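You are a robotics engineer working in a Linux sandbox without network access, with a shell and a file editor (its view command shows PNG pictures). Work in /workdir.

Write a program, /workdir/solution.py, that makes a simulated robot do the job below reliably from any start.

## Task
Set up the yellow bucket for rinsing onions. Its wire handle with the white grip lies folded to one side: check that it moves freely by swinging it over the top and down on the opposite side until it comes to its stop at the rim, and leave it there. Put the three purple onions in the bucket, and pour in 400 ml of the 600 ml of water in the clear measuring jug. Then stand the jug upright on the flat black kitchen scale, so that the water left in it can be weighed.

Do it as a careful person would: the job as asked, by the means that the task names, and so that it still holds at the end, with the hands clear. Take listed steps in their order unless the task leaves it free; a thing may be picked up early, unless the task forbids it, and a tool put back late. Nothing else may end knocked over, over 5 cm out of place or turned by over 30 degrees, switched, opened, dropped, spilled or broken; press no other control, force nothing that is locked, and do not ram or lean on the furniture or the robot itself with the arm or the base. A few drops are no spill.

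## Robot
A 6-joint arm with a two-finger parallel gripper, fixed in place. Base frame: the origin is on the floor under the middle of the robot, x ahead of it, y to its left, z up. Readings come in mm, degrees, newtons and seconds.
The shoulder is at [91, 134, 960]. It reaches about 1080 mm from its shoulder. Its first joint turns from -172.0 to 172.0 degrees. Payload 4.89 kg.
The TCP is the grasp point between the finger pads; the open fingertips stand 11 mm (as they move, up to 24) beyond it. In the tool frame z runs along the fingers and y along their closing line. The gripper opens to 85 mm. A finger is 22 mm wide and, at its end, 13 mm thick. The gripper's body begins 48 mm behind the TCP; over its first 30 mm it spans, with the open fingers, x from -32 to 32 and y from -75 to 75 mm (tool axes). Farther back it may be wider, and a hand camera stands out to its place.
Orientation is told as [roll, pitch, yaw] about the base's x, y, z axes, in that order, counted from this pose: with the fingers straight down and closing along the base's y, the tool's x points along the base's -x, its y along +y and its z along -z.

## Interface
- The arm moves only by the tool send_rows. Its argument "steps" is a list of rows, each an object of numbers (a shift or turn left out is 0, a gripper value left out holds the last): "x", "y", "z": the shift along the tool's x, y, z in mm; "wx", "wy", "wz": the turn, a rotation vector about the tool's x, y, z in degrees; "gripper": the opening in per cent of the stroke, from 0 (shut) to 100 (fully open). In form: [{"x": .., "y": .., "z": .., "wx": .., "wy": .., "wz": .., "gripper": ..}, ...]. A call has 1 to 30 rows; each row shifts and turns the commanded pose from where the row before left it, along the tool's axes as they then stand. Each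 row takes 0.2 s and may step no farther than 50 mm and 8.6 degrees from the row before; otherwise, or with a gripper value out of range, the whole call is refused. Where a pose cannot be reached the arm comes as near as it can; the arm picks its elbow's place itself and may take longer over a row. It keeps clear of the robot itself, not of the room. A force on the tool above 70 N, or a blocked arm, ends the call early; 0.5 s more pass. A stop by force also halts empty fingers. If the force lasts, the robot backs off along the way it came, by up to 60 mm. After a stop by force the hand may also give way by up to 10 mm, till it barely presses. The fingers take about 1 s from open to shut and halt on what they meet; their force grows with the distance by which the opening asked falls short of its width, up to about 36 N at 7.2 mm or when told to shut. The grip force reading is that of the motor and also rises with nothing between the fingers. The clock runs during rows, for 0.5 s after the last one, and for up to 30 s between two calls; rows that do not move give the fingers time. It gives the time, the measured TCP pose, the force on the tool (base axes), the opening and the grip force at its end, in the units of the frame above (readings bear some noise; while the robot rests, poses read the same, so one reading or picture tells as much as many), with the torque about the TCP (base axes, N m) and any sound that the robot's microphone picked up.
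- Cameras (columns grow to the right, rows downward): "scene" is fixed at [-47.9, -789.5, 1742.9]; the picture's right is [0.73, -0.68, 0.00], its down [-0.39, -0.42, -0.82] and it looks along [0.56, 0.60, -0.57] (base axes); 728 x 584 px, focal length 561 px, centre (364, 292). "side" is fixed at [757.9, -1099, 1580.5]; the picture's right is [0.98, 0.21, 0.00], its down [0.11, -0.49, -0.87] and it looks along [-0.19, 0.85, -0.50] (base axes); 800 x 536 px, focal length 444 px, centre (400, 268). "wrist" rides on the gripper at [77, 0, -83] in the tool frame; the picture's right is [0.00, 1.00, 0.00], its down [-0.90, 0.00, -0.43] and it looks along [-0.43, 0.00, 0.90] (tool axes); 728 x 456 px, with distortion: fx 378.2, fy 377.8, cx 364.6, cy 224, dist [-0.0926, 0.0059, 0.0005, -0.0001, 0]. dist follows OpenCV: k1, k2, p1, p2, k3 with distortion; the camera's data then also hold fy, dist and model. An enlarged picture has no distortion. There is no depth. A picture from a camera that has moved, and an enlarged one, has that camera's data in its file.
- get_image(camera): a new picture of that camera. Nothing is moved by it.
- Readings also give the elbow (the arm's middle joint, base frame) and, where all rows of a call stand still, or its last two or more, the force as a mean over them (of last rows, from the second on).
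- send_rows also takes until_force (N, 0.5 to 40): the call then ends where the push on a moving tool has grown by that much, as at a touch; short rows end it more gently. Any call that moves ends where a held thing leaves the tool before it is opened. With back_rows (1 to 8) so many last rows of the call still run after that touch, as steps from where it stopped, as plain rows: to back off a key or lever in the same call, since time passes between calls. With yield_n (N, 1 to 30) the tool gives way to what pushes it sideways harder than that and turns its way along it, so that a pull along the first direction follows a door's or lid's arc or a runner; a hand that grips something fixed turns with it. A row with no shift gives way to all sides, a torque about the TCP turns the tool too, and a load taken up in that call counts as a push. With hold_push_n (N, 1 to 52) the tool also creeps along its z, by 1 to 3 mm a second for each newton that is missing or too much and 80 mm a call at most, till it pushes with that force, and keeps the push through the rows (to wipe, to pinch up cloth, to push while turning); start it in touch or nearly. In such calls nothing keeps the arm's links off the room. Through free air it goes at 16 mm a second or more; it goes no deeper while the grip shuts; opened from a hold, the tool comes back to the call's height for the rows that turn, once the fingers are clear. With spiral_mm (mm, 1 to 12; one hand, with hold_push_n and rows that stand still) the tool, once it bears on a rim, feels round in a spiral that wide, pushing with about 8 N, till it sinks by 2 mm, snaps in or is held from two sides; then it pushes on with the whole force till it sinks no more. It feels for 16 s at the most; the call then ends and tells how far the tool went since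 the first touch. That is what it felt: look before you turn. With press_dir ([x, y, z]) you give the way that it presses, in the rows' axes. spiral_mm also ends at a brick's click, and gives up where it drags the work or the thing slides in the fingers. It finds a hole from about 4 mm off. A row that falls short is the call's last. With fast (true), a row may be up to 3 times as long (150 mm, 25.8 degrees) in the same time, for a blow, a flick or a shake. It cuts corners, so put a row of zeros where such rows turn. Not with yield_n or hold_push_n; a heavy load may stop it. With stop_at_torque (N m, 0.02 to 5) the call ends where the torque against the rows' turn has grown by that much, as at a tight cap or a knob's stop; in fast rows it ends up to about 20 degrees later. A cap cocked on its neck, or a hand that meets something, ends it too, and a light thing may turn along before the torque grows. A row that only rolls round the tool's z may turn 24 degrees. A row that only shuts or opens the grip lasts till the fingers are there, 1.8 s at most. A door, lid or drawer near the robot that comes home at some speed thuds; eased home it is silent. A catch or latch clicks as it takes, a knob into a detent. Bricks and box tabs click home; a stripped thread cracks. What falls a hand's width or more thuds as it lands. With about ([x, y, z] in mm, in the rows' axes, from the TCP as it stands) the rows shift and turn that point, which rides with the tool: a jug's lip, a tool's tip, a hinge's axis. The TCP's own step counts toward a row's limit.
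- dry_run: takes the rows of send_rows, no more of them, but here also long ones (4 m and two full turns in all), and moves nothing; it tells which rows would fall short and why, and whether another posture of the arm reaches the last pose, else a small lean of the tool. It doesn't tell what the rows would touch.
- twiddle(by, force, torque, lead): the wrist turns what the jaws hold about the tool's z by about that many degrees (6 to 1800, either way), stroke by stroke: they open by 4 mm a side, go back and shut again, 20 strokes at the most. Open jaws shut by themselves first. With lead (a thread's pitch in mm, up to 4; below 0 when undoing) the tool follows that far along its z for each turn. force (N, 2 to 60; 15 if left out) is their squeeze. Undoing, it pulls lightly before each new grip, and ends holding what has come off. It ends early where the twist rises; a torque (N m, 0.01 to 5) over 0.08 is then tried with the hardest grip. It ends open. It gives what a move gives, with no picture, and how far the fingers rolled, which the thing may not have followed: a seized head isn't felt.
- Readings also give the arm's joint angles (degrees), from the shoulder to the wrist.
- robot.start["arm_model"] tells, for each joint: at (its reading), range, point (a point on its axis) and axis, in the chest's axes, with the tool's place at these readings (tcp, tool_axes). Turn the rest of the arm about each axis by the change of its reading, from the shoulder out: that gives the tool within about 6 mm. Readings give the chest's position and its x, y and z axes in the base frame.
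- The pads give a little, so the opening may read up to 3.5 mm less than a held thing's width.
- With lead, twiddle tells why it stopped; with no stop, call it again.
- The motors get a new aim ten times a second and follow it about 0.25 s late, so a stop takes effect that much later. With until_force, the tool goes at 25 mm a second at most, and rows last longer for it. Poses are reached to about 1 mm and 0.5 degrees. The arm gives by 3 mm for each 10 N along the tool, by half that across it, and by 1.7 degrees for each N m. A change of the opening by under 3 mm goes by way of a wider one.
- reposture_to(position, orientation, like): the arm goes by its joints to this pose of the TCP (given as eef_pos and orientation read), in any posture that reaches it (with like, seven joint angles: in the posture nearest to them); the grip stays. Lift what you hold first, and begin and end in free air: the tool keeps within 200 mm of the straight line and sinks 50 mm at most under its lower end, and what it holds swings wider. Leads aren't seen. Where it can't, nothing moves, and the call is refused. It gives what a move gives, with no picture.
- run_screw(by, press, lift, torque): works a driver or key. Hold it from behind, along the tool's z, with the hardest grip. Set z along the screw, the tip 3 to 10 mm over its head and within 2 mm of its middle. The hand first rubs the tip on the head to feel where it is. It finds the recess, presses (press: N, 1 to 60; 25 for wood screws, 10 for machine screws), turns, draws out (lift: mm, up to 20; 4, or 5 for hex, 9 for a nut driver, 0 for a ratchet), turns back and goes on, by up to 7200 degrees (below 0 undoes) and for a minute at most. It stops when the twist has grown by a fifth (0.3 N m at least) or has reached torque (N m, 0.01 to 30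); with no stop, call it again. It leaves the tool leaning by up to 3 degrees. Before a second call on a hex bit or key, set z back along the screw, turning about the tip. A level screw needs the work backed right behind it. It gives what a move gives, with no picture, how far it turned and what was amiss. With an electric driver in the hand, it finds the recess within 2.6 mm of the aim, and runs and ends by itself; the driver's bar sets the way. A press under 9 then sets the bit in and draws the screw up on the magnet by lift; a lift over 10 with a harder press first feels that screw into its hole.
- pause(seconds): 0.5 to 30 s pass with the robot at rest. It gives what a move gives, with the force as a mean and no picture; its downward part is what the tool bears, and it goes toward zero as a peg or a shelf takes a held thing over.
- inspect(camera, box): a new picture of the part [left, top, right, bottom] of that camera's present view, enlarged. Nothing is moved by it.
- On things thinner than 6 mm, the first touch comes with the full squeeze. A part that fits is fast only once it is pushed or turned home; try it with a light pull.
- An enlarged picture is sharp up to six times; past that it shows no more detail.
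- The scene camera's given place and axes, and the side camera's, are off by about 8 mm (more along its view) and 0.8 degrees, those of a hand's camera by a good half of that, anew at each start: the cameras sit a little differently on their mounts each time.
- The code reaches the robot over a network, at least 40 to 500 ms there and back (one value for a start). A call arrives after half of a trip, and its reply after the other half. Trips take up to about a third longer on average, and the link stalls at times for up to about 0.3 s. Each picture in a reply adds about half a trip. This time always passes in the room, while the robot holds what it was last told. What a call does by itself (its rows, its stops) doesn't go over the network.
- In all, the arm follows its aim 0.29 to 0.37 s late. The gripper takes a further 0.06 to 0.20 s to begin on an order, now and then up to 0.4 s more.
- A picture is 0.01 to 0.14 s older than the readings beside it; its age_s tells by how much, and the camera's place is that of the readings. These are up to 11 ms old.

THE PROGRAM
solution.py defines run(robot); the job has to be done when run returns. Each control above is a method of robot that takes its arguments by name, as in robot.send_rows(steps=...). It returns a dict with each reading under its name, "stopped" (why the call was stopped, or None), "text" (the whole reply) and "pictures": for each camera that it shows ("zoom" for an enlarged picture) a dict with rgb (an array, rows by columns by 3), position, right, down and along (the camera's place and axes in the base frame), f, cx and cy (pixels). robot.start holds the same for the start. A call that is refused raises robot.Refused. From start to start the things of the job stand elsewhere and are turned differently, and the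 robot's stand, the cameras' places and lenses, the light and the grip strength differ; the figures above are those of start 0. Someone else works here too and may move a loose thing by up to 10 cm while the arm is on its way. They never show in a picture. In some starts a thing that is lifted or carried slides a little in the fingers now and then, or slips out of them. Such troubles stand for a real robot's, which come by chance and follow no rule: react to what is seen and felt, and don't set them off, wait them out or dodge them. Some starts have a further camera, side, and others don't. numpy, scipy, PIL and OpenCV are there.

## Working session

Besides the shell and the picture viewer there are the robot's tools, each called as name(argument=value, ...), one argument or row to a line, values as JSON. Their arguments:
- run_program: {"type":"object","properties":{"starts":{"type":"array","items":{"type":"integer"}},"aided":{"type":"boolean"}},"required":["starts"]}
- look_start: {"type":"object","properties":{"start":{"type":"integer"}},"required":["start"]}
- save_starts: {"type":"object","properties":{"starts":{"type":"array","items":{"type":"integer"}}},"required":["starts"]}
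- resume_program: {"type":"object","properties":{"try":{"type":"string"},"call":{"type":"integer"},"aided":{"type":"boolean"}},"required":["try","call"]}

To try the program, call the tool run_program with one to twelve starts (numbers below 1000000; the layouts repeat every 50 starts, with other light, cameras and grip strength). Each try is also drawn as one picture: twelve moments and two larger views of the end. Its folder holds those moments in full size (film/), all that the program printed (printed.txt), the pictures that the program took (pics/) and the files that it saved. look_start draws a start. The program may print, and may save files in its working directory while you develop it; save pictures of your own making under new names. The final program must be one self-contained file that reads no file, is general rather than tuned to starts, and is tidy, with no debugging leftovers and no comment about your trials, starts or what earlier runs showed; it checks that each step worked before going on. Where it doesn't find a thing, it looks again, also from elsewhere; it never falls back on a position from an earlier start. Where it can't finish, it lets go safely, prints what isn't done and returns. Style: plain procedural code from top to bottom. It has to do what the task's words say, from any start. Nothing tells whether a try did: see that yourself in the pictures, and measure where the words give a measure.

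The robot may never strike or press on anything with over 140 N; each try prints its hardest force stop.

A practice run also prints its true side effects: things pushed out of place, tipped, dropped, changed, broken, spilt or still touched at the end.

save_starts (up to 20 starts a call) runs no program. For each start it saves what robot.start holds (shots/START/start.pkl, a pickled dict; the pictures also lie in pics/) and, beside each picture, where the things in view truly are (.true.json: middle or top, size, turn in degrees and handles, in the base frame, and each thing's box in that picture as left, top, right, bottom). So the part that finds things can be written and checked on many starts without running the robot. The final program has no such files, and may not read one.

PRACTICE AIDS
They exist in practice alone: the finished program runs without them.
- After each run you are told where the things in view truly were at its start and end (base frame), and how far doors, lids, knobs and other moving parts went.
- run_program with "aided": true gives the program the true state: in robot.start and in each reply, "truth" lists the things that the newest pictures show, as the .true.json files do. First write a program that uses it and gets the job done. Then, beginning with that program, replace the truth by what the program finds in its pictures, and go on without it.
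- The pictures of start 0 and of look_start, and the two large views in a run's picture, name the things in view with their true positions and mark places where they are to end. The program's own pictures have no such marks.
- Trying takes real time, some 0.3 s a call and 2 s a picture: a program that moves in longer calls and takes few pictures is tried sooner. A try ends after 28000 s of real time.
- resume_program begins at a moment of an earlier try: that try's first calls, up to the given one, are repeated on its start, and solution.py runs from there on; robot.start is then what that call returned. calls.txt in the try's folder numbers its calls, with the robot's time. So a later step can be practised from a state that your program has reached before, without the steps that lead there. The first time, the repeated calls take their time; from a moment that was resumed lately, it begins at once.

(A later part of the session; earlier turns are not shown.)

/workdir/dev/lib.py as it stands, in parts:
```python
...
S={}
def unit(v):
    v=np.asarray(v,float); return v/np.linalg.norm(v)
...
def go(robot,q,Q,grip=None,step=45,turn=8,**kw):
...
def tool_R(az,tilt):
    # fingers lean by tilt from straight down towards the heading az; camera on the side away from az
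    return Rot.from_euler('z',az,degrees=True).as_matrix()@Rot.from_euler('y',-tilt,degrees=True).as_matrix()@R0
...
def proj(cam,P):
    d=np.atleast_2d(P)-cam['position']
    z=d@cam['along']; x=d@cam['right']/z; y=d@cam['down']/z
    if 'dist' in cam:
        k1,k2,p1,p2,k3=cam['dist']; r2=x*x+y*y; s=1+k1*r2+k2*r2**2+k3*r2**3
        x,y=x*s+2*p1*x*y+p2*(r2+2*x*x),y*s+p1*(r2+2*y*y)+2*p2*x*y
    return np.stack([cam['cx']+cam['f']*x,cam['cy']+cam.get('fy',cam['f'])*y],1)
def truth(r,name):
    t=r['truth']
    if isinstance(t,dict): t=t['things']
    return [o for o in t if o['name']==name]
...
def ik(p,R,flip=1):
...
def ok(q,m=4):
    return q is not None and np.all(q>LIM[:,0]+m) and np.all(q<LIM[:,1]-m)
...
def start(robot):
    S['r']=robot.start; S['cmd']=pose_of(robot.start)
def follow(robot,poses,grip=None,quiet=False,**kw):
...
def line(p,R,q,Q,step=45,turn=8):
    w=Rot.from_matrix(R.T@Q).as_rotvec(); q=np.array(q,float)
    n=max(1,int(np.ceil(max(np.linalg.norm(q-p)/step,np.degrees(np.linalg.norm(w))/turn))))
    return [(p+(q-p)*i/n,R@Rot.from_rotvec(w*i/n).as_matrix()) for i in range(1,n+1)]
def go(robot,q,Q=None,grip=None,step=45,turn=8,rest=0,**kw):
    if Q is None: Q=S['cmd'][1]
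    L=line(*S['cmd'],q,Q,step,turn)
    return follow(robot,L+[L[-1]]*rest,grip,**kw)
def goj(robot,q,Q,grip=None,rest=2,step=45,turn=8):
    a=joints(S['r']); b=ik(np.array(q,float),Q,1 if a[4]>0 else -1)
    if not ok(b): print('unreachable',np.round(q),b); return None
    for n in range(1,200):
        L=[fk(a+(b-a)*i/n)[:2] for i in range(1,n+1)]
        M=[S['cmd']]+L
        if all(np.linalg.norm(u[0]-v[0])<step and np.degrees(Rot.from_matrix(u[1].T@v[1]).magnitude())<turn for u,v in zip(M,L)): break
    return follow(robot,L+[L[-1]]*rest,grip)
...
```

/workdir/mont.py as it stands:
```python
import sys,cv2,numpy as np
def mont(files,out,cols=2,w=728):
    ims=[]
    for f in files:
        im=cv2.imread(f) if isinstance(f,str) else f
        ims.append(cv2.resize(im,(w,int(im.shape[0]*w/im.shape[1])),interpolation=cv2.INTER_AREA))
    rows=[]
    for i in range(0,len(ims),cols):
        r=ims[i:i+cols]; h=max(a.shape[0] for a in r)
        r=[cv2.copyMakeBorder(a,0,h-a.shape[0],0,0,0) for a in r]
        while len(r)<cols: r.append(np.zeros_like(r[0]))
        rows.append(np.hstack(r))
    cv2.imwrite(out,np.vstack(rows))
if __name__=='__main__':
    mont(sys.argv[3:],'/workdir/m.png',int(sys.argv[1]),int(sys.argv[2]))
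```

run_program(
  starts=[7],
  aided=true,
)

```text
start 7: the program ran to its end; ended at 117 s after 55 calls; force stops 0; side effects: none; picture: runs/005_start7/film.png
truly, at the start (base frame, mm): bucket handle middle [680.0, 37.0, 1138.0], turned to -93.0 degrees (shut 93.0, open -93.0); red onion middle [568.0, -21.0, 932.0], turned -1.0 degrees; bucket middle [680.0, 170.0, 1032.0], turned -180.0 degrees; red onion middle [712.0, -23.0, 931.0], turned 126.0 degrees; red onion middle [850.0, -150.0, 926.0], turned -76.0 degrees; measuring jug middle [624.0, -269.0, 972.0], turned 87.0 degrees; kitchen scale pan top [662.0, -550.0, 918.0], turned -90.0 degrees
truly, at the end (base frame, mm): bucket handle middle [680.0, 37.0, 1138.0], turned to -93.0 degrees (shut 93.0, open -93.0); red onion middle [568.0, -21.0, 932.0], turned -1.0 degrees; bucket middle [680.0, 170.0, 1032.0], turned -180.0 degrees; red onion middle [712.0, -23.0, 931.0], turned 126.0 degrees; red onion middle [850.0, -150.0, 926.0], turned -76.0 degrees; measuring jug middle [624.0, -269.0, 972.0], turned 87.0 degrees; kitchen scale pan top [662.0, -550.0, 918.0], turned -90.0 degrees; scrubbing brush middle [874.0, -17.0, 942.0], turned -90.0 degrees; left packing bench drawer middle [692.0, -21.0, 778.0], slid to 0.0 (shut 0.0, open 415.0); kitchen scale middle [644.0, -550.0, 909.0], turned -90.0 degrees
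truly, parts that move: bucket handle turns from 93 (shut) to -93 (open) degrees: -93 at the start, -93 to -93 on the way, -93 at the end; spray bottle trigger turns from 0 (shut) to 20 (open) degrees: -0 at the start, -0 to -0 on the way, -0 at the end; kitchen scale tare button slides from 0 (shut) to 2 (open) mm: -0 at the start, -0 to -0 on the way, -0 at the end; left packing bench drawer slides from 0 (shut) to 415 (open) mm: 0 at the start, 0 to 0 on the way, 0 at the end
1. 1299.] err [-0.9 -0.1 -0.2] 0.22 [-19.8  22.7  39.8  62.5 105.1 -89.7] F [0.2, 0.0, 0.6] [-0.03, 0.0, 0.01] 85.2 18.7 
go [ 467. -170. 1278.] err [-0.4  0.5  2.1] 0.2 [-46.8 -15.1  86.4  81.7  79.1 -45.9] F [-0.2, -1.0, 0.9] [0.0, -0.02, -0.02] 85.2 22.3 
go [ 450.    0. 1350.] err [ 0.7 -0.7 -0.1] 0.1 [-20.2  -8.6  65.9  57.4  89.9 -20.2] F [-1.2, 0.8, 0.0] [0.0, -0.03, -0.01] 85.2 24.9 
ha 90.0
go [ 680.   94. 1261.] err [-0.8  0.2  0.5] 0.14 [  3.9  22.6  46.5  67.7 109.9 -86. ] F [0.0, -0.1, 0.2] [0.0, -0.02, 0.02] 85.2 28.5 
go [ 680.   23. 1280.] err [-0.3 -0.6 -0.1] 0.23 [ -14.4   20.7   44.4   62.5   80.3 -104.5] F [0.4, 0.3, -0.1] [-0.03, -0.02, 0.03] 85.2 31.3 
go [ 680.  -59. 1253.] err [-0.2 -0.3 -0.4] 0.22 [ -32.1   26.3   44.3   43.    53.3 -131.2] F [-0.1, 0.5, -0.5] [0.02, -0.03, 0.0] 85.2 34.2 
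unreachable [ 734.  -21. 1292.] None
go [ 626.  -21. 1292.] err [-0.2 -0.5  0.3] 0.17 [-28.1  -1.7  77.4  87.7  62.3 -65.2] F [-0.1, 0.1, -0.6] [0.02, 0.01, -0.01] 85.2 37.5 
go [ 450.   -0. 1350.] err [-0.2  0.3  1.4] 0.22 [-20.1  -8.5  65.6  57.1  89.9 -20.3] F [0.8, 0.2, -0.7] [0.01, -0.07, 0.0] 85.2 40.9 
unreachable [ 690.  170. 1380.] None
unreachable [ 695.  196. 1378.] None
unreachable [ 695.  144. 1378.] None
go [ 450. -100. 1350.] err [-1.8  0.  -1.6] 0.22 [-34.   -7.3  65.1  57.8  89.9 -34.2] F [-0.1, 0.5, -0.4] [0.0, 0.0, 0.0] 85.2 42.7 
unreachable [ 705. -273. 1196.] None
go [ 577. -267. 1175.] err [-0.9  0.3  0.8] 0.14 [-44.9   2.2  86.9 100.4  80.  -40.9] F [0.2, 0.1, 0.0] [0.03, 0.0, -0.01] 85.2 45.4 
go [ 495. -262. 1136.] err [0.4 0.5 0.4] 0.0 [-62.9 -16.6 118.9 125.1  56.2 -52.9] F [0.3, -0.9, -0.3] [-0.02, 0.01, 0.05] 85.2 48.1 
go [ 551. -335. 1156.] err [-0.3 -1.2  1.4] 0.22 [ -59.6    9.6   80.5   83.6   60.5 -103.4] F [0.0, 0.0, -0.6] [0.01, -0.01, -0.01] 85.2 51.2 
go [ 629. -171. 1156.] err [-0.1 -0.4  0.7] 0.14 [-18.4   9.8  84.3 102.8 118.9  72.3] F [-0.2, -0.2, 0.4] [0.01, 0.0, -0.05] 85.2 57.2 
go [ 558. -196. 1156.] err [-0.5  0.9  0.6] 0.36 [-32.1  -8.8 107.9 128.1  98.2  13.9] F [-0.1, 0.0, -1.1] [-0.01, 0.01, -0.04] 85.2 60.5 
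0.5 [-0.01, -0.12, -0.21] 62.5
0.5 [0.21, -0.02, 0.15] 63.7
0.5 [0.03, 0.13, -0.32] 64.9
1 [0.19, 0.05, -0.05] 66.6
1 [-0.27, 0.01, 0.06] 68.3
1 [-0.05, -0.1, 0.18] 70.0
2 [-0.07, 0.09, -0.12] 72.8
2 [0.0, -0.15, -0.07] 75.5
2 [0.07, -0.16, -0.05] 78.2
5 [-0.05, -0.07, 0.01] 83.9
5 [0.14, -0.01, 0.05] 89.7
5 [-0.05, 0.09, -0.03] 95.4
10 [0.07, 0.0, -0.06] 106.1
10 [0.04, 0.06, 0.01] 116.8
```

```bash
cd /workdir/runs/005_start7; head -5 printed.txt; cd pics; ls *png | tr '\n' ' '; python3 /workdir/mont.py 2 728 $(ls *zoom.png | head -8)
```

```text
go [ 644. -170. 1320.] err [0.7 0.5 0.9] 0.21 [-27.1  38.4   5.5  35.   94.4 -26.9] F [0.5, 1.0, -0.3] [0.0, 0.01, -0.02] 85.2 3.0 
go [ 649. -166. 1301.] err [-0.4 -0.8 -0.3] 0.22 [-31.5  25.8  32.3  51.6  82.6  48.1] F [0.0, 0.5, 0.7] [0.0, 0.02, -0.05] 85.2 6.8 
go [ 594. -203. 1275.] err [ 0.1  0.4 -0.1] 0.14 [-42.6   3.8  70.3  80.4  71.1 108.5] F [0.2, -1.2, 0.5] [-0.03, 0.01, 0.01] 85.2 10.4 
go [ 661. -141. 1299.] err [-0.9 -0.1 -0.2] 0.22 [-19.8  22.7  39.8  62.5 105.1 -89.7] F [0.2, 0.0, 0.6] [-0.03, 0.0, 0.01] 85.2 18.7 
go [ 467. -170. 1278.] err [-0.4  0.5  2.1] 0.2 [-46.8 -15.1  86.4  81.7  79.1 -45.9] F [-0.2, -1.0, 0.9] [0.0, -0.02, -0.02] 85.2 22.3 
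000_scene.png 000_side.png 000_wrist.png 002_wrist.png 005_wrist.png 007_wrist.png 011_wrist.png 013_wrist.png 017_wrist.png 018_zoom.png 021_wrist.png 022_zoom.png 024_wrist.png 025_zoom.png 028_wrist.png 029_zoom.png 034_wrist.png 035_zoom.png 038_wrist.png 039_zoom.png 041_wrist.png 042_zoom.png 045_wrist.png 046_zoom.png 048_wrist.png 049_zoom.png 
```

View /workdir/m.png

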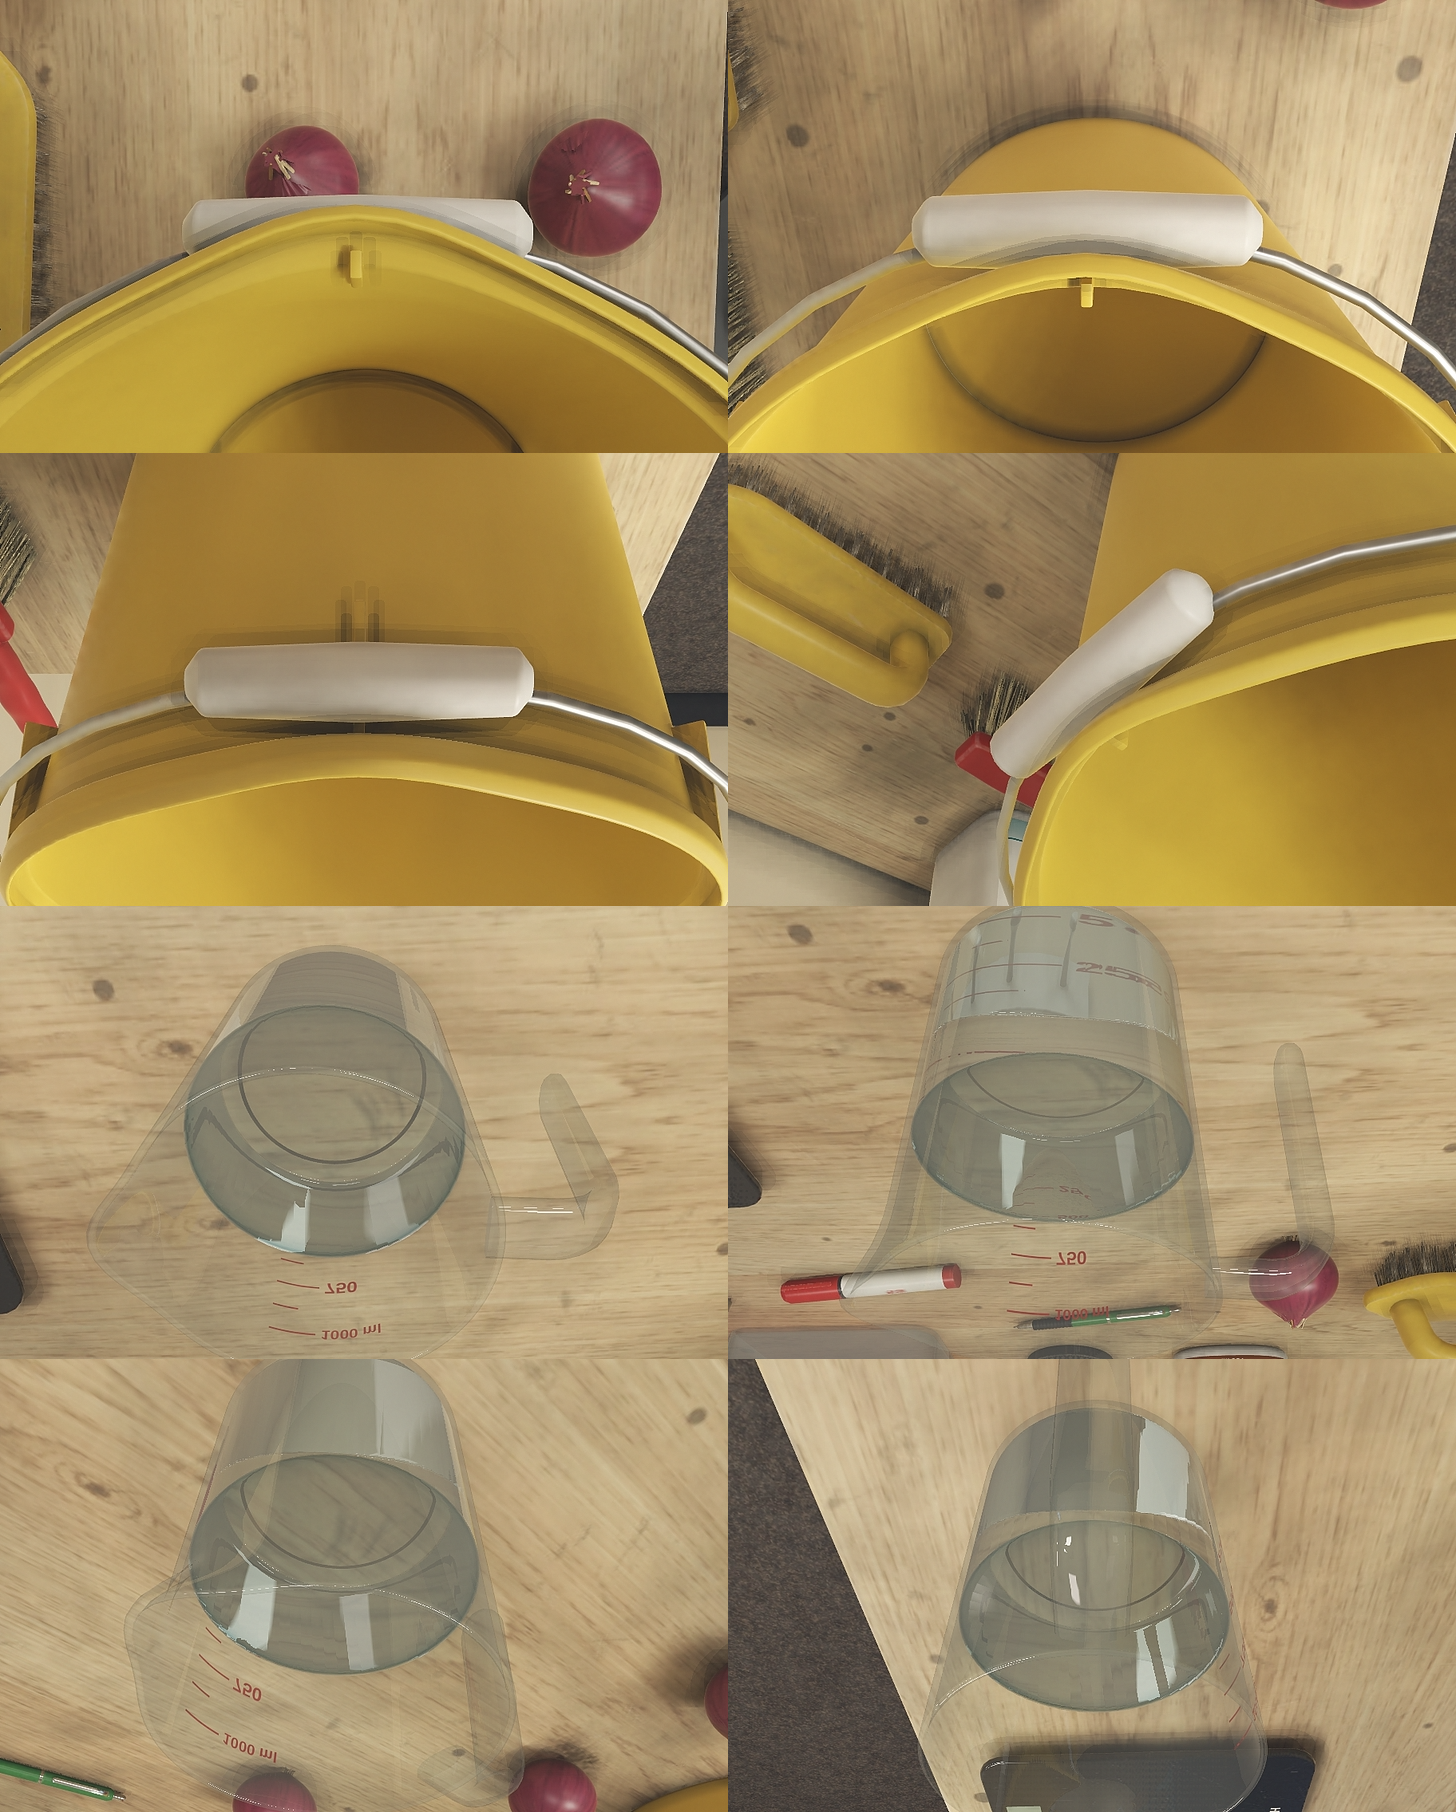

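```bash
cd /workdir/dev; cat > io_.py <<'E'
import json,cv2,numpy as np,glob,os
def load(f):
    f=f.replace('.png','').replace('.json','')
    c=json.load(open(f+'.json'))
    for k in ('position','right','down','along','dist'):
        if k in c: c[k]=np.array(c[k],float)
    c['rgb']=cv2.imread(f+'.png')[:,:,::-1].copy()
    return c
def run_dir(n): return glob.glob(f'/workdir/runs/{n:03d}_*')[0]
def pic(n,k): return load(glob.glob(run_dir(n)+f'/pics/{k:03d}_*.png')[0])
def save(f,rgb): cv2.imwrite(f,np.ascontiguousarray(rgb[:,:,::-1]) if rgb.ndim==3 else rgb)
E
cat > vis0.py <<'E'
from lib import *
from scipy.optimize import least_squares
def axes(cam): return np.stack([cam['right'],cam['down'],cam['along']],1)
def rays(cam,uv):
    uv=np.atleast_2d(np.asarray(uv,float))
    xd=(uv[:,0]-cam['cx'])/cam['f']; yd=(uv[:,1]-cam['cy'])/cam.get('fy',cam['f'])
    x,y=xd.copy(),yd.copy()
    if 'dist' in cam:
        k1,k2,p1,p2,k3=cam['dist']
        for _ in range(12):
            r2=x*x+y*y; s=1+k1*r2+k2*r2**2+k3*r2**3
            x,y=(xd-2*p1*x*y-p2*(r2+2*x*x))/s,(yd-p1*(r2+2*y*y)-2*p2*x*y)/s
    return np.stack([x,y,np.ones_like(x)],1)@axes(cam).T
def hit(cam,uv,z):
    d=rays(cam,uv); return cam['position']+d*((z-cam['position'][2])/d[:,2])[:,None]
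def ortho(cam,x0,y0,nx,ny,z,res=1.):
    X,Y=np.meshgrid(x0+np.arange(nx)*res,y0+np.arange(ny)*res)
    P=np.stack([X.ravel(),Y.ravel(),np.full(X.size,z)],1)
    uv=proj(cam,P); d=(P-cam['position'])@axes(cam)
    uv[(d[:,2]<=0)|(np.hypot(d[:,0],d[:,1])>1.35*d[:,2])]=-9
    uv=uv.reshape(ny,nx,2).astype(np.float32)
    return cv2.remap(cam['rgb'],uv[...,0],uv[...,1],cv2.INTER_LINEAR)
def corrected(cam,d,frame=None):
    A=axes(cam) ; c=dict(cam)
    B=A@Rot.from_rotvec(np.radians(d[3:6])).as_matrix()
    c['position']=cam['position']+A@d[:3]; c['right'],c['down'],c['along']=B.T
    return c
def matches(cams,d,z,reach):
    x0,y0,nx,ny=350,-650,700,900
    cs=[corrected(c,d) for c in cams]
    O=[ortho(c,x0,y0,nx,ny,z) for c in cs]
    G=[];W=[]
    for o in O:
        g=np.log(o.astype(np.float32).sum(2)+10)
        G.append(cv2.GaussianBlur(g,(0,0),1.2)-cv2.GaussianBlur(g,(0,0),6))
        h=cv2.cvtColor(cv2.GaussianBlur(o,(0,0),2),cv2.COLOR_RGB2HSV)
        w=(h[...,2]>70)&(h[...,1]<135)&(h[...,1]>15)&(h[...,0]<45)
        w=cv2.morphologyEx(w.astype(np.uint8),cv2.MORPH_CLOSE,np.ones((13,13)))
        W.append(cv2.erode(w,np.ones((45,45))))
    out=[];h=16
    for i in range(len(cs)):
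        for j in range(i+1,len(cs)):
            m=W[i]&W[j]; b=h+reach+1; m[:b]=m[-b:]=0; m[:,:b]=m[:,-b:]=0
            pts=cv2.goodFeaturesToTrack(G[i],60,0.005,22,mask=m,blockSize=11)
            for u,v in ([] if pts is None else pts[:,0].astype(int)):
                s=cv2.matchTemplate(G[j][v-h-reach:v+h+reach+1,u-h-reach:u+h+reach+1],G[i][v-h:v+h+1,u-h:u+h+1],cv2.TM_CCOEFF_NORMED)
                _,top,_,(a,b)=cv2.minMaxLoc(s)
                if top<0.75 or not(0<a<2*reach and 0<b<2*reach): continue
                da=.5*(s[b,a-1]-s[b,a+1])/(s[b,a-1]+s[b,a+1]-2*top-1e-9); db=.5*(s[b-1,a]-s[b+1,a])/(s[b-1,a]+s[b+1,a]-2*top-1e-9)
                out.append((i,j,*proj(cs[i],[x0+u,y0+v,z])[0],*proj(cs[j],[x0+u+a+da-reach,y0+v+b+db-reach,z])[0]))
    return np.array(out)
def calibrate(cams,z0=900.,zs=10):
    p=np.r_[np.zeros(6),z0]
    for reach in (24,6):
        M=matches(cams,p[:6],p[6],reach)
        def res(p):
            cs=[corrected(c,p[:6]) for c in cams]
            A=np.zeros((len(M),3));B=A.copy()
            for k,c in enumerate(cs):
                a=M[:,0]==k;b=M[:,1]==k
                if a.any(): A[a]=hit(c,M[a,2:4],p[6])
                if b.any(): B[b]=hit(c,M[b,4:6],p[6])
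            return np.r_[(A-B)[:,:2].ravel(),p[:3]/5,p[3:6]/.5,(p[6]-z0)/zs]
        for sc in (5,.5): p=least_squares(res,p,loss='cauchy',f_scale=sc).x
        print(len(M),np.round(p,2),np.median(np.abs(res(p))))
    return p
E
python3 - <<'E'
from vis0 import *; from io_ import *
import time
cams=[pic(5,k) for k in (2,5,7,11,13)]
t=time.time();p=calibrate(cams);print(time.time()-t)
calibrate(cams,zs=0.01)
calibrate(cams[:4]);calibrate([cams[i] for i in (0,1,3,4)]);calibrate([cams[i] for i in (1,3,4)])
np.save('cal5.npy',p)
import sys; sys.path.append('..'); from mont import mont
mont([c['rgb'][:,:,::-1] for c in cams]+[ortho(corrected(cams[0],p),350,-650,700,900,900)[:,:,::-1].transpose(1,0,2).copy()],'../m.png',3,500)
print(open(run_dir(5)+'/pics/018_zoom.json').read(),open(run_dir(5)+'/pics/017_wrist.json').read())
E
```

```text
335 [ 4.720e+00  2.110e+00 -3.800e-01  2.000e-02 -7.100e-01 -4.000e-02
  8.982e+02] 0.26618545550331874
285 [ 4.7100e+00  2.2100e+00 -1.2600e+00  1.0000e-02 -7.1000e-01 -8.0000e-02
  8.9822e+02] 0.18402140692944613
3.21526837348938
335 [ 4.7100e+00  2.1000e+00 -3.7000e-01  2.0000e-02 -7.1000e-01 -4.0000e-02
  8.9822e+02] 0.2663494956783552
288 [ 4.56e+00  2.05e+00 -3.00e-01 -1.00e-02 -7.00e-01 -7.00e-02  9.00e+02] 0.3086510443224597
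233 [ 5.0500e+00  2.4800e+00 -2.6800e+00  1.0000e-02 -8.1000e-01  3.4000e-01
  8.9878e+02] 0.2644570947184093
205 [ 5.0400e+00  2.6400e+00 -4.2400e+00  0.0000e+00 -8.0000e-01  3.4000e-01
  8.9894e+02] 0.18096336869041352
198 [ 4.4500e+00  1.7500e+00  1.0300e+00  1.0000e-02 -6.8000e-01 -1.0000e-01
  8.9809e+02] 0.1864505484354595
174 [ 4.4200e+00  1.8400e+00  6.2000e-01  1.0000e-02 -6.7000e-01 -1.1000e-01
  8.9813e+02] 0.1364107328236912
93 [ 4.4200e+00  8.0000e-01  8.3700e+00  2.0000e-02 -6.9000e-01 -8.0000e-02
  8.9817e+02] 0.15870061918161582
85 [ 4.4900e+00  1.4200e+00  3.4800e+00  1.0000e-02 -6.9000e-01 -8.0000e-02
  8.9812e+02] 0.12945975065917992
{"position": [679.6, 49.9, 1365.1], "right": [-1.0, -0.002, 0.0002], "down": [-0.002, 0.9952, 0.0982], "along": [-0.0003, 0.0982, -0.9952], "f": 874.1, "cx": 365.3, "cy": 423.0, "age_s": 0.049} {"position": [679.7, 49.9, 1365.1], "right": [-1.0, -0.0022, 0.0002], "down": [-0.0021, 0.9952, 0.0982], "along": [-0.0004, 0.0982, -0.9952], "f": 378.2, "cx": 364.6, "cy": 224.0, "fy": 377.8, "dist": [-0.0926, 0.0059, 0.0005, -0.0001, 0], "model": "radial", "age_s": 0.042}
```

View /workdir/m.png

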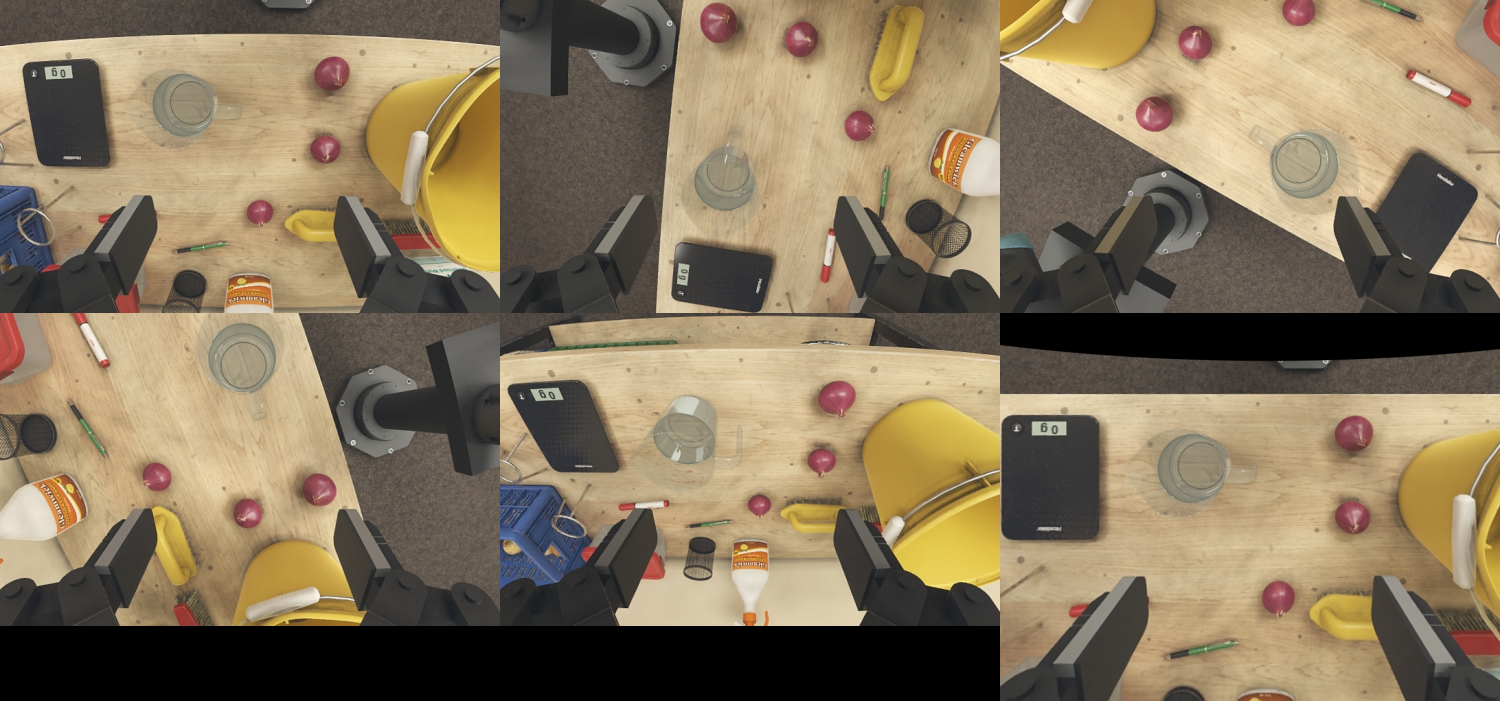

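```bash
cd /workdir/dev; python3 - <<'E'
from vis0 import *; from io_ import *
np.set_printoptions(precision=3,suppress=True,linewidth=150)
cams=[pic(5,k) for k in (2,5,7,11,13)]
p=np.load('cal5.npy'); M=matches(cams,p[:6],p[6],6)
def cor(c,p):
    c=corrected(c,p[:6]); c['f']*=1+p[7]/100; c['fy']*=1+p[7]/100; c['cx']+=p[8]; c['cy']+=p[9]; c['dist']=c['dist']+[p[10]/100,0,0,0,0]; return c
for sig in ([1e-3]*4,[1,1e-3,1e-3,1e-3],[1,3,3,1e-3],[1,3,3,1]):
  for zs in (10,.01):
    def res(p):
        cs=[cor(c,p) for c in cams]
        A=np.zeros((len(M),3));B=A.copy()
        for k,c in enumerate(cs):
            a=M[:,0]==k;b=M[:,1]==k
            if a.any(): A[a]=hit(c,M[a,2:4],p[6])
            if b.any(): B[b]=hit(c,M[b,4:6],p[6])
        return np.r_[(A-B)[:,:2].ravel(),p[:3]/5*.3,p[3:6]/.5*.3,(p[6]-900)/zs*.3,p[7:]/sig*.3]
    q=np.r_[p[:6],900,0,0,0,0]
    for sc in (500,.5): q=least_squares(res,q,loss='cauchy',f_scale=sc).x
    print(q,np.median(np.abs(res(q))))
E
for s in 0 1 2 3; do cat ../shots/$s/pics/000_wrist.json; echo; done
```

```text
[  4.683   2.272  -1.959   0.008  -0.701  -0.093 898.238  -0.     -0.     -0.      0.   ] 0.1835302021198686
[  4.68    2.266  -1.944   0.007  -0.701  -0.094 898.253  -0.     -0.     -0.      0.   ] 0.18467254438530745
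[  4.679   2.36   -1.838   0.013  -0.702  -0.089 898.235  -0.078  -0.     -0.      0.   ] 0.18107504743130676
[  4.677   2.352  -1.827   0.012  -0.701  -0.089 898.249  -0.076  -0.     -0.      0.   ] 0.18370910051680767
[  3.786   2.382  -2.852   0.024  -0.738  -0.16  898.292  -0.115  -0.973  -0.188   0.   ] 0.16102718931449544
[  3.784   2.371  -2.857   0.025  -0.738  -0.16  898.31   -0.117  -0.973  -0.207   0.   ] 0.16419362267447468
[  3.772   2.552  -3.185   0.049  -0.733  -0.154 898.241  -0.12   -0.946  -0.248   0.09 ] 0.16411194826997644
[  3.77    2.534  -3.178   0.049  -0.733  -0.155 898.261  -0.122  -0.947  -0.264   0.087] 0.16351123770289178
{"position": [305.9, 62.5, 1483.9], "right": [-0.0012, 1.0, 0.0001], "down": [0.9027, 0.001, 0.4304], "along": [0.4304, 0.0006, -0.9027], "f": 378.2, "cx": 364.6, "cy": 224.0, "fy": 377.8, "dist": [-0.0926, 0.0059, 0.0005, -0.0001, 0], "model": "radial", "age_s": 0.03}
{"position": [229.6, 238.1, 1507.9], "right": [0.0016, 1.0, 0.0009], "down": [0.9027, -0.0019, 0.4301], "along": [0.4301, 0.0001, -0.9027], "f": 378.2, "cx": 364.6, "cy": 224.0, "fy": 377.8, "dist": [-0.0926, 0.0059, 0.0005, -0.0001, 0], "model": "radial", "age_s": 0.078}
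{"position": [308.3, 45.7, 1483.9], "right": [0.0001, 1.0, 0.0008], "down": [0.9028, -0.0004, 0.43], "along": [0.43, 0.0007, -0.9028], "f": 378.2, "cx": 364.6, "cy": 224.0, "fy": 377.8, "dist": [-0.0926, 0.0059, 0.0005, -0.0001, 0], "model": "radial", "age_s": 0.027}
{"position": [191.2, -280.6, 1483.8], "right": [0.0001, 1.0, -0.0006], "down": [0.9032, 0.0002, 0.4293], "along": [0.4293, -0.0004, -0.9032], "f": 378.2, "cx": 364.6, "cy": 224.0, "fy": 377.8, "dist": [-0.0926, 0.0059, 0.0005, -0.0001, 0], "model": "radial", "age_s": 0.022}
```

```bash
cd /workdir/dev; cat > slice.py <<'E'
from vis0 import *; from io_ import *
def sl(cam,O,u,v,ur,vr,res=.25,grid=10,gain=1):
    a=np.arange(ur[0],ur[1],res); b=np.arange(vr[1],vr[0],-res)
    A,B=np.meshgrid(a,b); P=np.array(O,float)+A.reshape(-1,1)*np.array(u,float)+B.reshape(-1,1)*np.array(v,float)
    uv=proj(cam,P).reshape(*A.shape,2).astype(np.float32)
    im=cv2.remap(cam['rgb'],uv[...,0],uv[...,1],cv2.INTER_LINEAR)
    if gain!=1:
        m=np.median(im.reshape(-1,3),0); im=np.clip((im-m)*gain+128,0,255).astype(np.uint8)
    o=im.copy()
    for x in range(int(np.ceil(ur[0]/grid))*grid,ur[1],grid):
        c=int((x-ur[0])/res); cv2.line(o,(c,0),(c,im.shape[0]),(0,0,255),1)
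    for y in range(int(np.ceil(vr[0]/grid))*grid,vr[1],grid):
        c=int((vr[1]-y)/res); cv2.line(o,(0,c),(im.shape[1],c),(0,0,255),1)
    im=cv2.addWeighted(im,.75,o,.25,0)
    for x in range(int(np.ceil(ur[0]/grid/2))*grid*2,ur[1],grid*2): cv2.putText(im,str(x),(int((x-ur[0])/res),12),0,.4,(0,0,0),1)
    for y in range(int(np.ceil(vr[0]/grid/2))*grid*2,vr[1],grid*2): cv2.putText(im,str(y),(0,int((vr[1]-y)/res)),0,.4,(0,0,0),1)
    return im
E
python3 - <<'E'
from slice import *
import sys; sys.path.append('..'); from mont import mont
p=np.load('cal5.npy')
C=lambda k:corrected(pic(5,k),p)
a=np.radians(87); h=np.array([np.cos(a),np.sin(a),0]); t=np.array([-h[1],h[0],0]); Z=[0,0,1]
J=np.array([624,-269,900.])
ims=[sl(C(39),J,h,Z,(-100,100),(-5,155),gain=2.5),sl(C(35),J+[0,0,145],h,t,(-100,100),(-80,80),gain=2.5),
sl(C(18),[680,170,1165],[1,0,0],[0,-1,0],(-80,80),(80,180),.2),sl(C(18),[680,170,1137.4],[1,0,0],[0,-1,0],(-80,80),(80,180),.2)]
mont([i[:,:,::-1] for i in ims],'../m.png',2,800)
E
```

```text
(no output)
```

View /workdir/m.png

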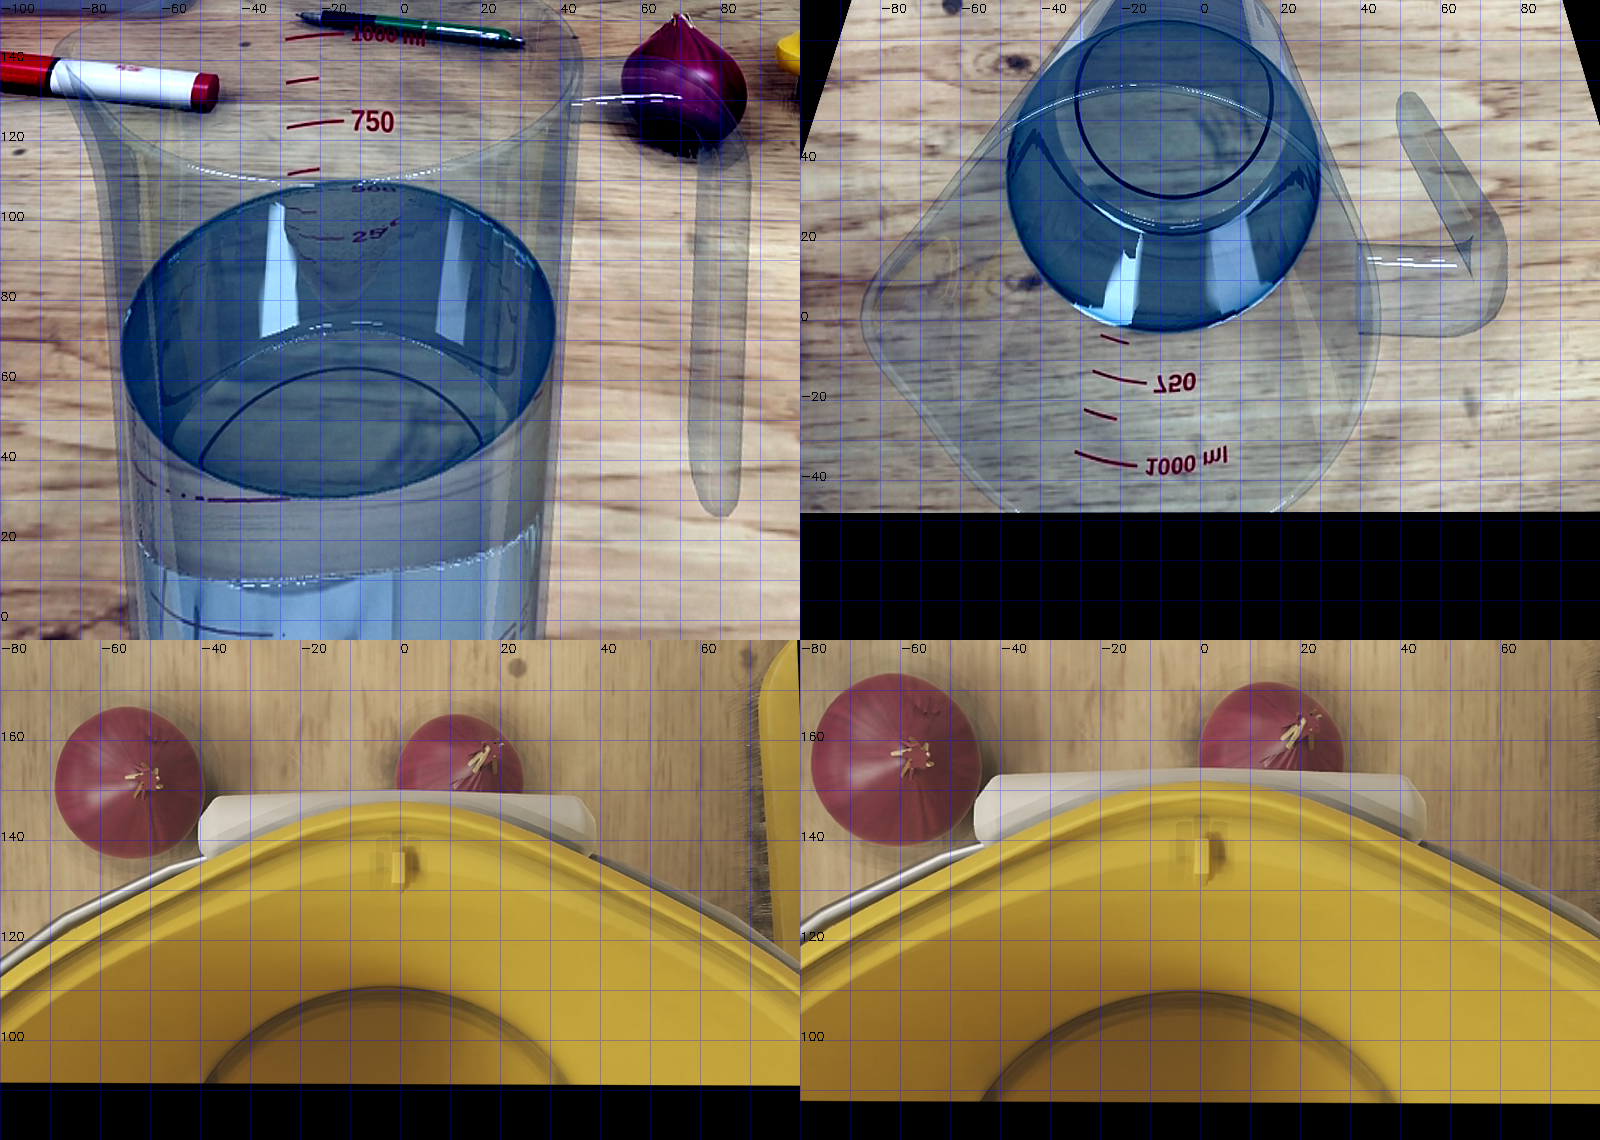

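```bash
cd /workdir; cat dev/lib.py > solution.py; cat >> solution.py <<'E'
def run(robot):
    start(robot)
    b=truth(robot.start,'bucket handle')[0]
    H=np.array(b['handles'][0]); B=np.array(b['pivot']); Z=np.array([0,0,1.])
    e=unit((H-B)*[1,1,0])
    def pose(a,lam,side,depth):
        G=B+146*(np.sin(np.radians(a))*e+np.cos(np.radians(a))*Z)
        l=np.radians(lam); z=-(np.sin(l)*e+np.cos(l)*Z); n=np.cos(l)*e-np.sin(l)*Z
        x=np.cross(n,z)
        R=np.stack([x,n,z],1) if x[0]<0 else np.stack([-x,-n,z],1)
        return G-side*n-depth*z,R
    def tell():
        r=robot.get_image(camera='side'); print('   ',[(o['name'],o['centre'],o.get('now')) for o in r['truth'] if 'bucket' in o['name']])
    goj(robot,*pose(93,45,27,70))
    go(robot,*pose(93,45,27,-3),step=15,rest=1); tell()
    robot.get_image(camera='wrist')
    follow(robot,[pose(a,45,33.5,-3) for a in np.linspace(93,60,12)]+[pose(60,45,33.5,-3)]*4); print(S['r'].get('mean force'));tell()
    robot.get_image(camera='wrist')
    follow(robot,[pose(a,45,33.5,-3) for a in np.linspace(60,75,6)]+[pose(75,45,33.5,-3)]*4); tell()
    follow(robot,[pose(a,45,33.5,-3) for a in np.linspace(75,25,16)]+[pose(25,45,33.5,-3)]*4); tell()
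    follow(robot,[pose(a,45,33.5,-3) for a in np.linspace(25,35,6)]+[pose(35,45,33.5,-3)]*4); tell()
    go(robot,*pose(35,45,33.5,70)); print(S['r']['text']); tell()
E
```

```text
(no output)
```

run_program(
  starts=[7],
  aided=true,
)

```text
start 7: the program ran to its end; ended at 24 s after 15 calls; force stops 0; side effects: none; picture: runs/006_start7/film.png
truly, at the start (base frame, mm): bucket handle middle [680.0, 37.0, 1138.0], turned to -93.0 degrees (shut 93.0, open -93.0); red onion middle [568.0, -21.0, 932.0], turned -1.0 degrees; bucket middle [680.0, 170.0, 1032.0], turned -180.0 degrees; red onion middle [712.0, -23.0, 931.0], turned 126.0 degrees; red onion middle [850.0, -150.0, 926.0], turned -76.0 degrees; measuring jug middle [624.0, -269.0, 972.0], turned 87.0 degrees; kitchen scale pan top [662.0, -550.0, 918.0], turned -90.0 degrees
truly, at the end (base frame, mm): bucket handle middle [681.0, 41.0, 1138.0], turned to -93.0 degrees (shut 93.0, open -93.0); red onion middle [568.0, -21.0, 932.0], turned -1.0 degrees; bucket middle [680.0, 173.0, 1032.0], turned -180.0 degrees; red onion middle [712.0, -23.0, 931.0], turned 126.0 degrees; red onion middle [850.0, -150.0, 926.0], turned -76.0 degrees; measuring jug middle [624.0, -269.0, 972.0], turned 87.0 degrees; kitchen scale pan top [662.0, -550.0, 918.0], turned -90.0 degrees
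truly, parts that move: bucket handle turns from 93 (shut) to -93 (open) degrees: -93 at the start, -93 to -25 on the way, -93 at the end; spray bottle trigger turns from 0 (shut) to 20 (open) degrees: -0 at the start, -0 to -0 on the way, -0 at the end; left packing bench drawer slides from 0 (shut) to 415 (open) mm: 0 at the start, 0 to 0 on the way, 0 at the end
go [ 680.   -6. 1206.] err [1.4 0.1 0.7] 0.22 [-27.9  21.4  59.1  55.4  51.3 -36.7] F [0.5, 1.0, -0.3] [0.0, 0.01, -0.02] 85.2 3.0 
go [ 680.   45. 1154.] err [ 0.2 -0.1 -0. ] 0.2 [-23.7  18.4  71.6  68.   49.7 -31.7] F [-0.2, -0.4, -0.1] [0.0, 0.01, 0.02] 85.2 5.1 
    [('bucket handle', [680.0, 37.0, 1138.0], -93.0), ('bucket', [680.0, 170.0, 1032.0], None)]
go [ 680.   69. 1240.] err [ 0.  -0.3 -0.2] 0.22 [-21.6  18.8  58.9  57.4  48.9 -29.2] F [0.6, -0.1, 0.1] [0.02, 0.02, 0.01] 85.2 9.8 
[-0.18, -0.22, -0.21]
    [('bucket handle', [681.0, 57.0, 1210.0], -60.5), ('bucket', [680.0, 173.0, 1032.0], None)]
go [ 680.   55. 1204.] err [-0.3  0.1 -0.2] 0.22 [-22.9  18.4  64.4  61.5  49.4 -30.8] F [0.6, -0.1, -0.6] [-0.01, -0.02, 0.0] 85.2 13.3 
    [('bucket handle', [681.0, 44.0, 1178.0], -75.7), ('bucket', [680.0, 173.0, 1032.0], None)]
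go [ 680.  134. 1299.] err [-0.1  0.1  1. ] 0.22 [-15.9  19.7  49.8  54.1  47.1 -21.8] F [-0.3, 0.8, 0.0] [-0.02, -0.03, 0.01] 85.2 18.5 
    [('bucket handle', [680.0, 117.0, 1265.0], -25.0), ('bucket', [680.0, 173.0, 1032.0], None)]
go [ 680.  112. 1286.] err [-0.7  0.6  1.4] 0.22 [-17.8  19.5  51.6  53.9  47.7 -24.4] F [-0.1, 0.4, -0.6] [0.0, 0.02, 0.01] 85.2 21.8 
    [('bucket handle', [680.0, 97.0, 1254.0], -34.9), ('bucket', [680.0, 173.0, 1032.0], None)]
go [ 680.   60. 1338.] err [-0.1  0.4  2.2] 0.22 [-22.4  26.1  32.5  37.9  49.2 -29.9] F [-0.5, 0.5, -0.1] [-0.04, 0.03, 0.02] 85.2 23.4 
t: 23.4
eef_pos: [679.9, 60.8, 1340.0]
orientation: [44.9, 0.0, -0.2]
wrist_force: [-0.5, 0.5, -0.1]
wrist_torque: [-0.04, 0.03, 0.02]
gripper_width: 85.2
gripper_force: 0.1
joint angles: [-22.4, 26.1, 0.0, 32.5, 37.9, 49.2, -29.9]
elbow: [235.5, -64.7, 1340.6]
joints allow a turn about the tool's z of: [200.0, -140.0]
chest position: [0.0, -0.0, 960.0]
chest axes: [[1.0, 0.0, 0.0], [0.0, 1.0, 0.0], [0.0, 0.0, 1.0]]
    [('bucket handle', [681.0, 41.0, 1138.0], -93.0), ('bucket', [680.0, 173.0, 1032.0], None)]
```

```bash
cd /workdir; cat dev/lib.py > solution.py; cat >> solution.py <<'E'
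def run(robot):
    start(robot)
    j=truth(robot.start,'measuring jug')[0]; B=np.array(truth(robot.start,'bucket')[0]['centre']); Z=np.array([0,0,1.])
    H=np.array(j['handles'][0]); ja=j['yaw']
    def tell(s=3):
        r=robot.pause(seconds=s); F=r['mean force']; T=r['wrist_torque']; w=r['gripper_width'],r['gripper_force']
        r=robot.get_image(camera='side'); print('   ',F,T,w,[{k:v for k,v in o.items() if k not in('name','size','box')} for o in r['truth'] if 'jug' in o['name']])
    R=tool_R(ja+180,0)
    if not ok(ik(H+[0,0,20],R),20): R=tool_R(ja,0)
    goj(robot,H+[0,0,150],R,grip=60)
    go(robot,H+[0,0,18],step=20,rest=1); tell()
    follow(robot,[S['cmd']],grip=0); tell()
    go(robot,H+[0,0,48],step=8,rest=1); tell()
    robot.get_image(camera='wrist')
    go(robot,H+[0,0,100],step=12,rest=1); tell(10); tell(10)
    go(robot,H+[0,0,18],step=8,rest=1); tell()
    follow(robot,[S['cmd']],grip=60); tell()
    go(robot,H+[0,0,150],step=20,rest=1); tell()
E
```

```text
(no output)
```

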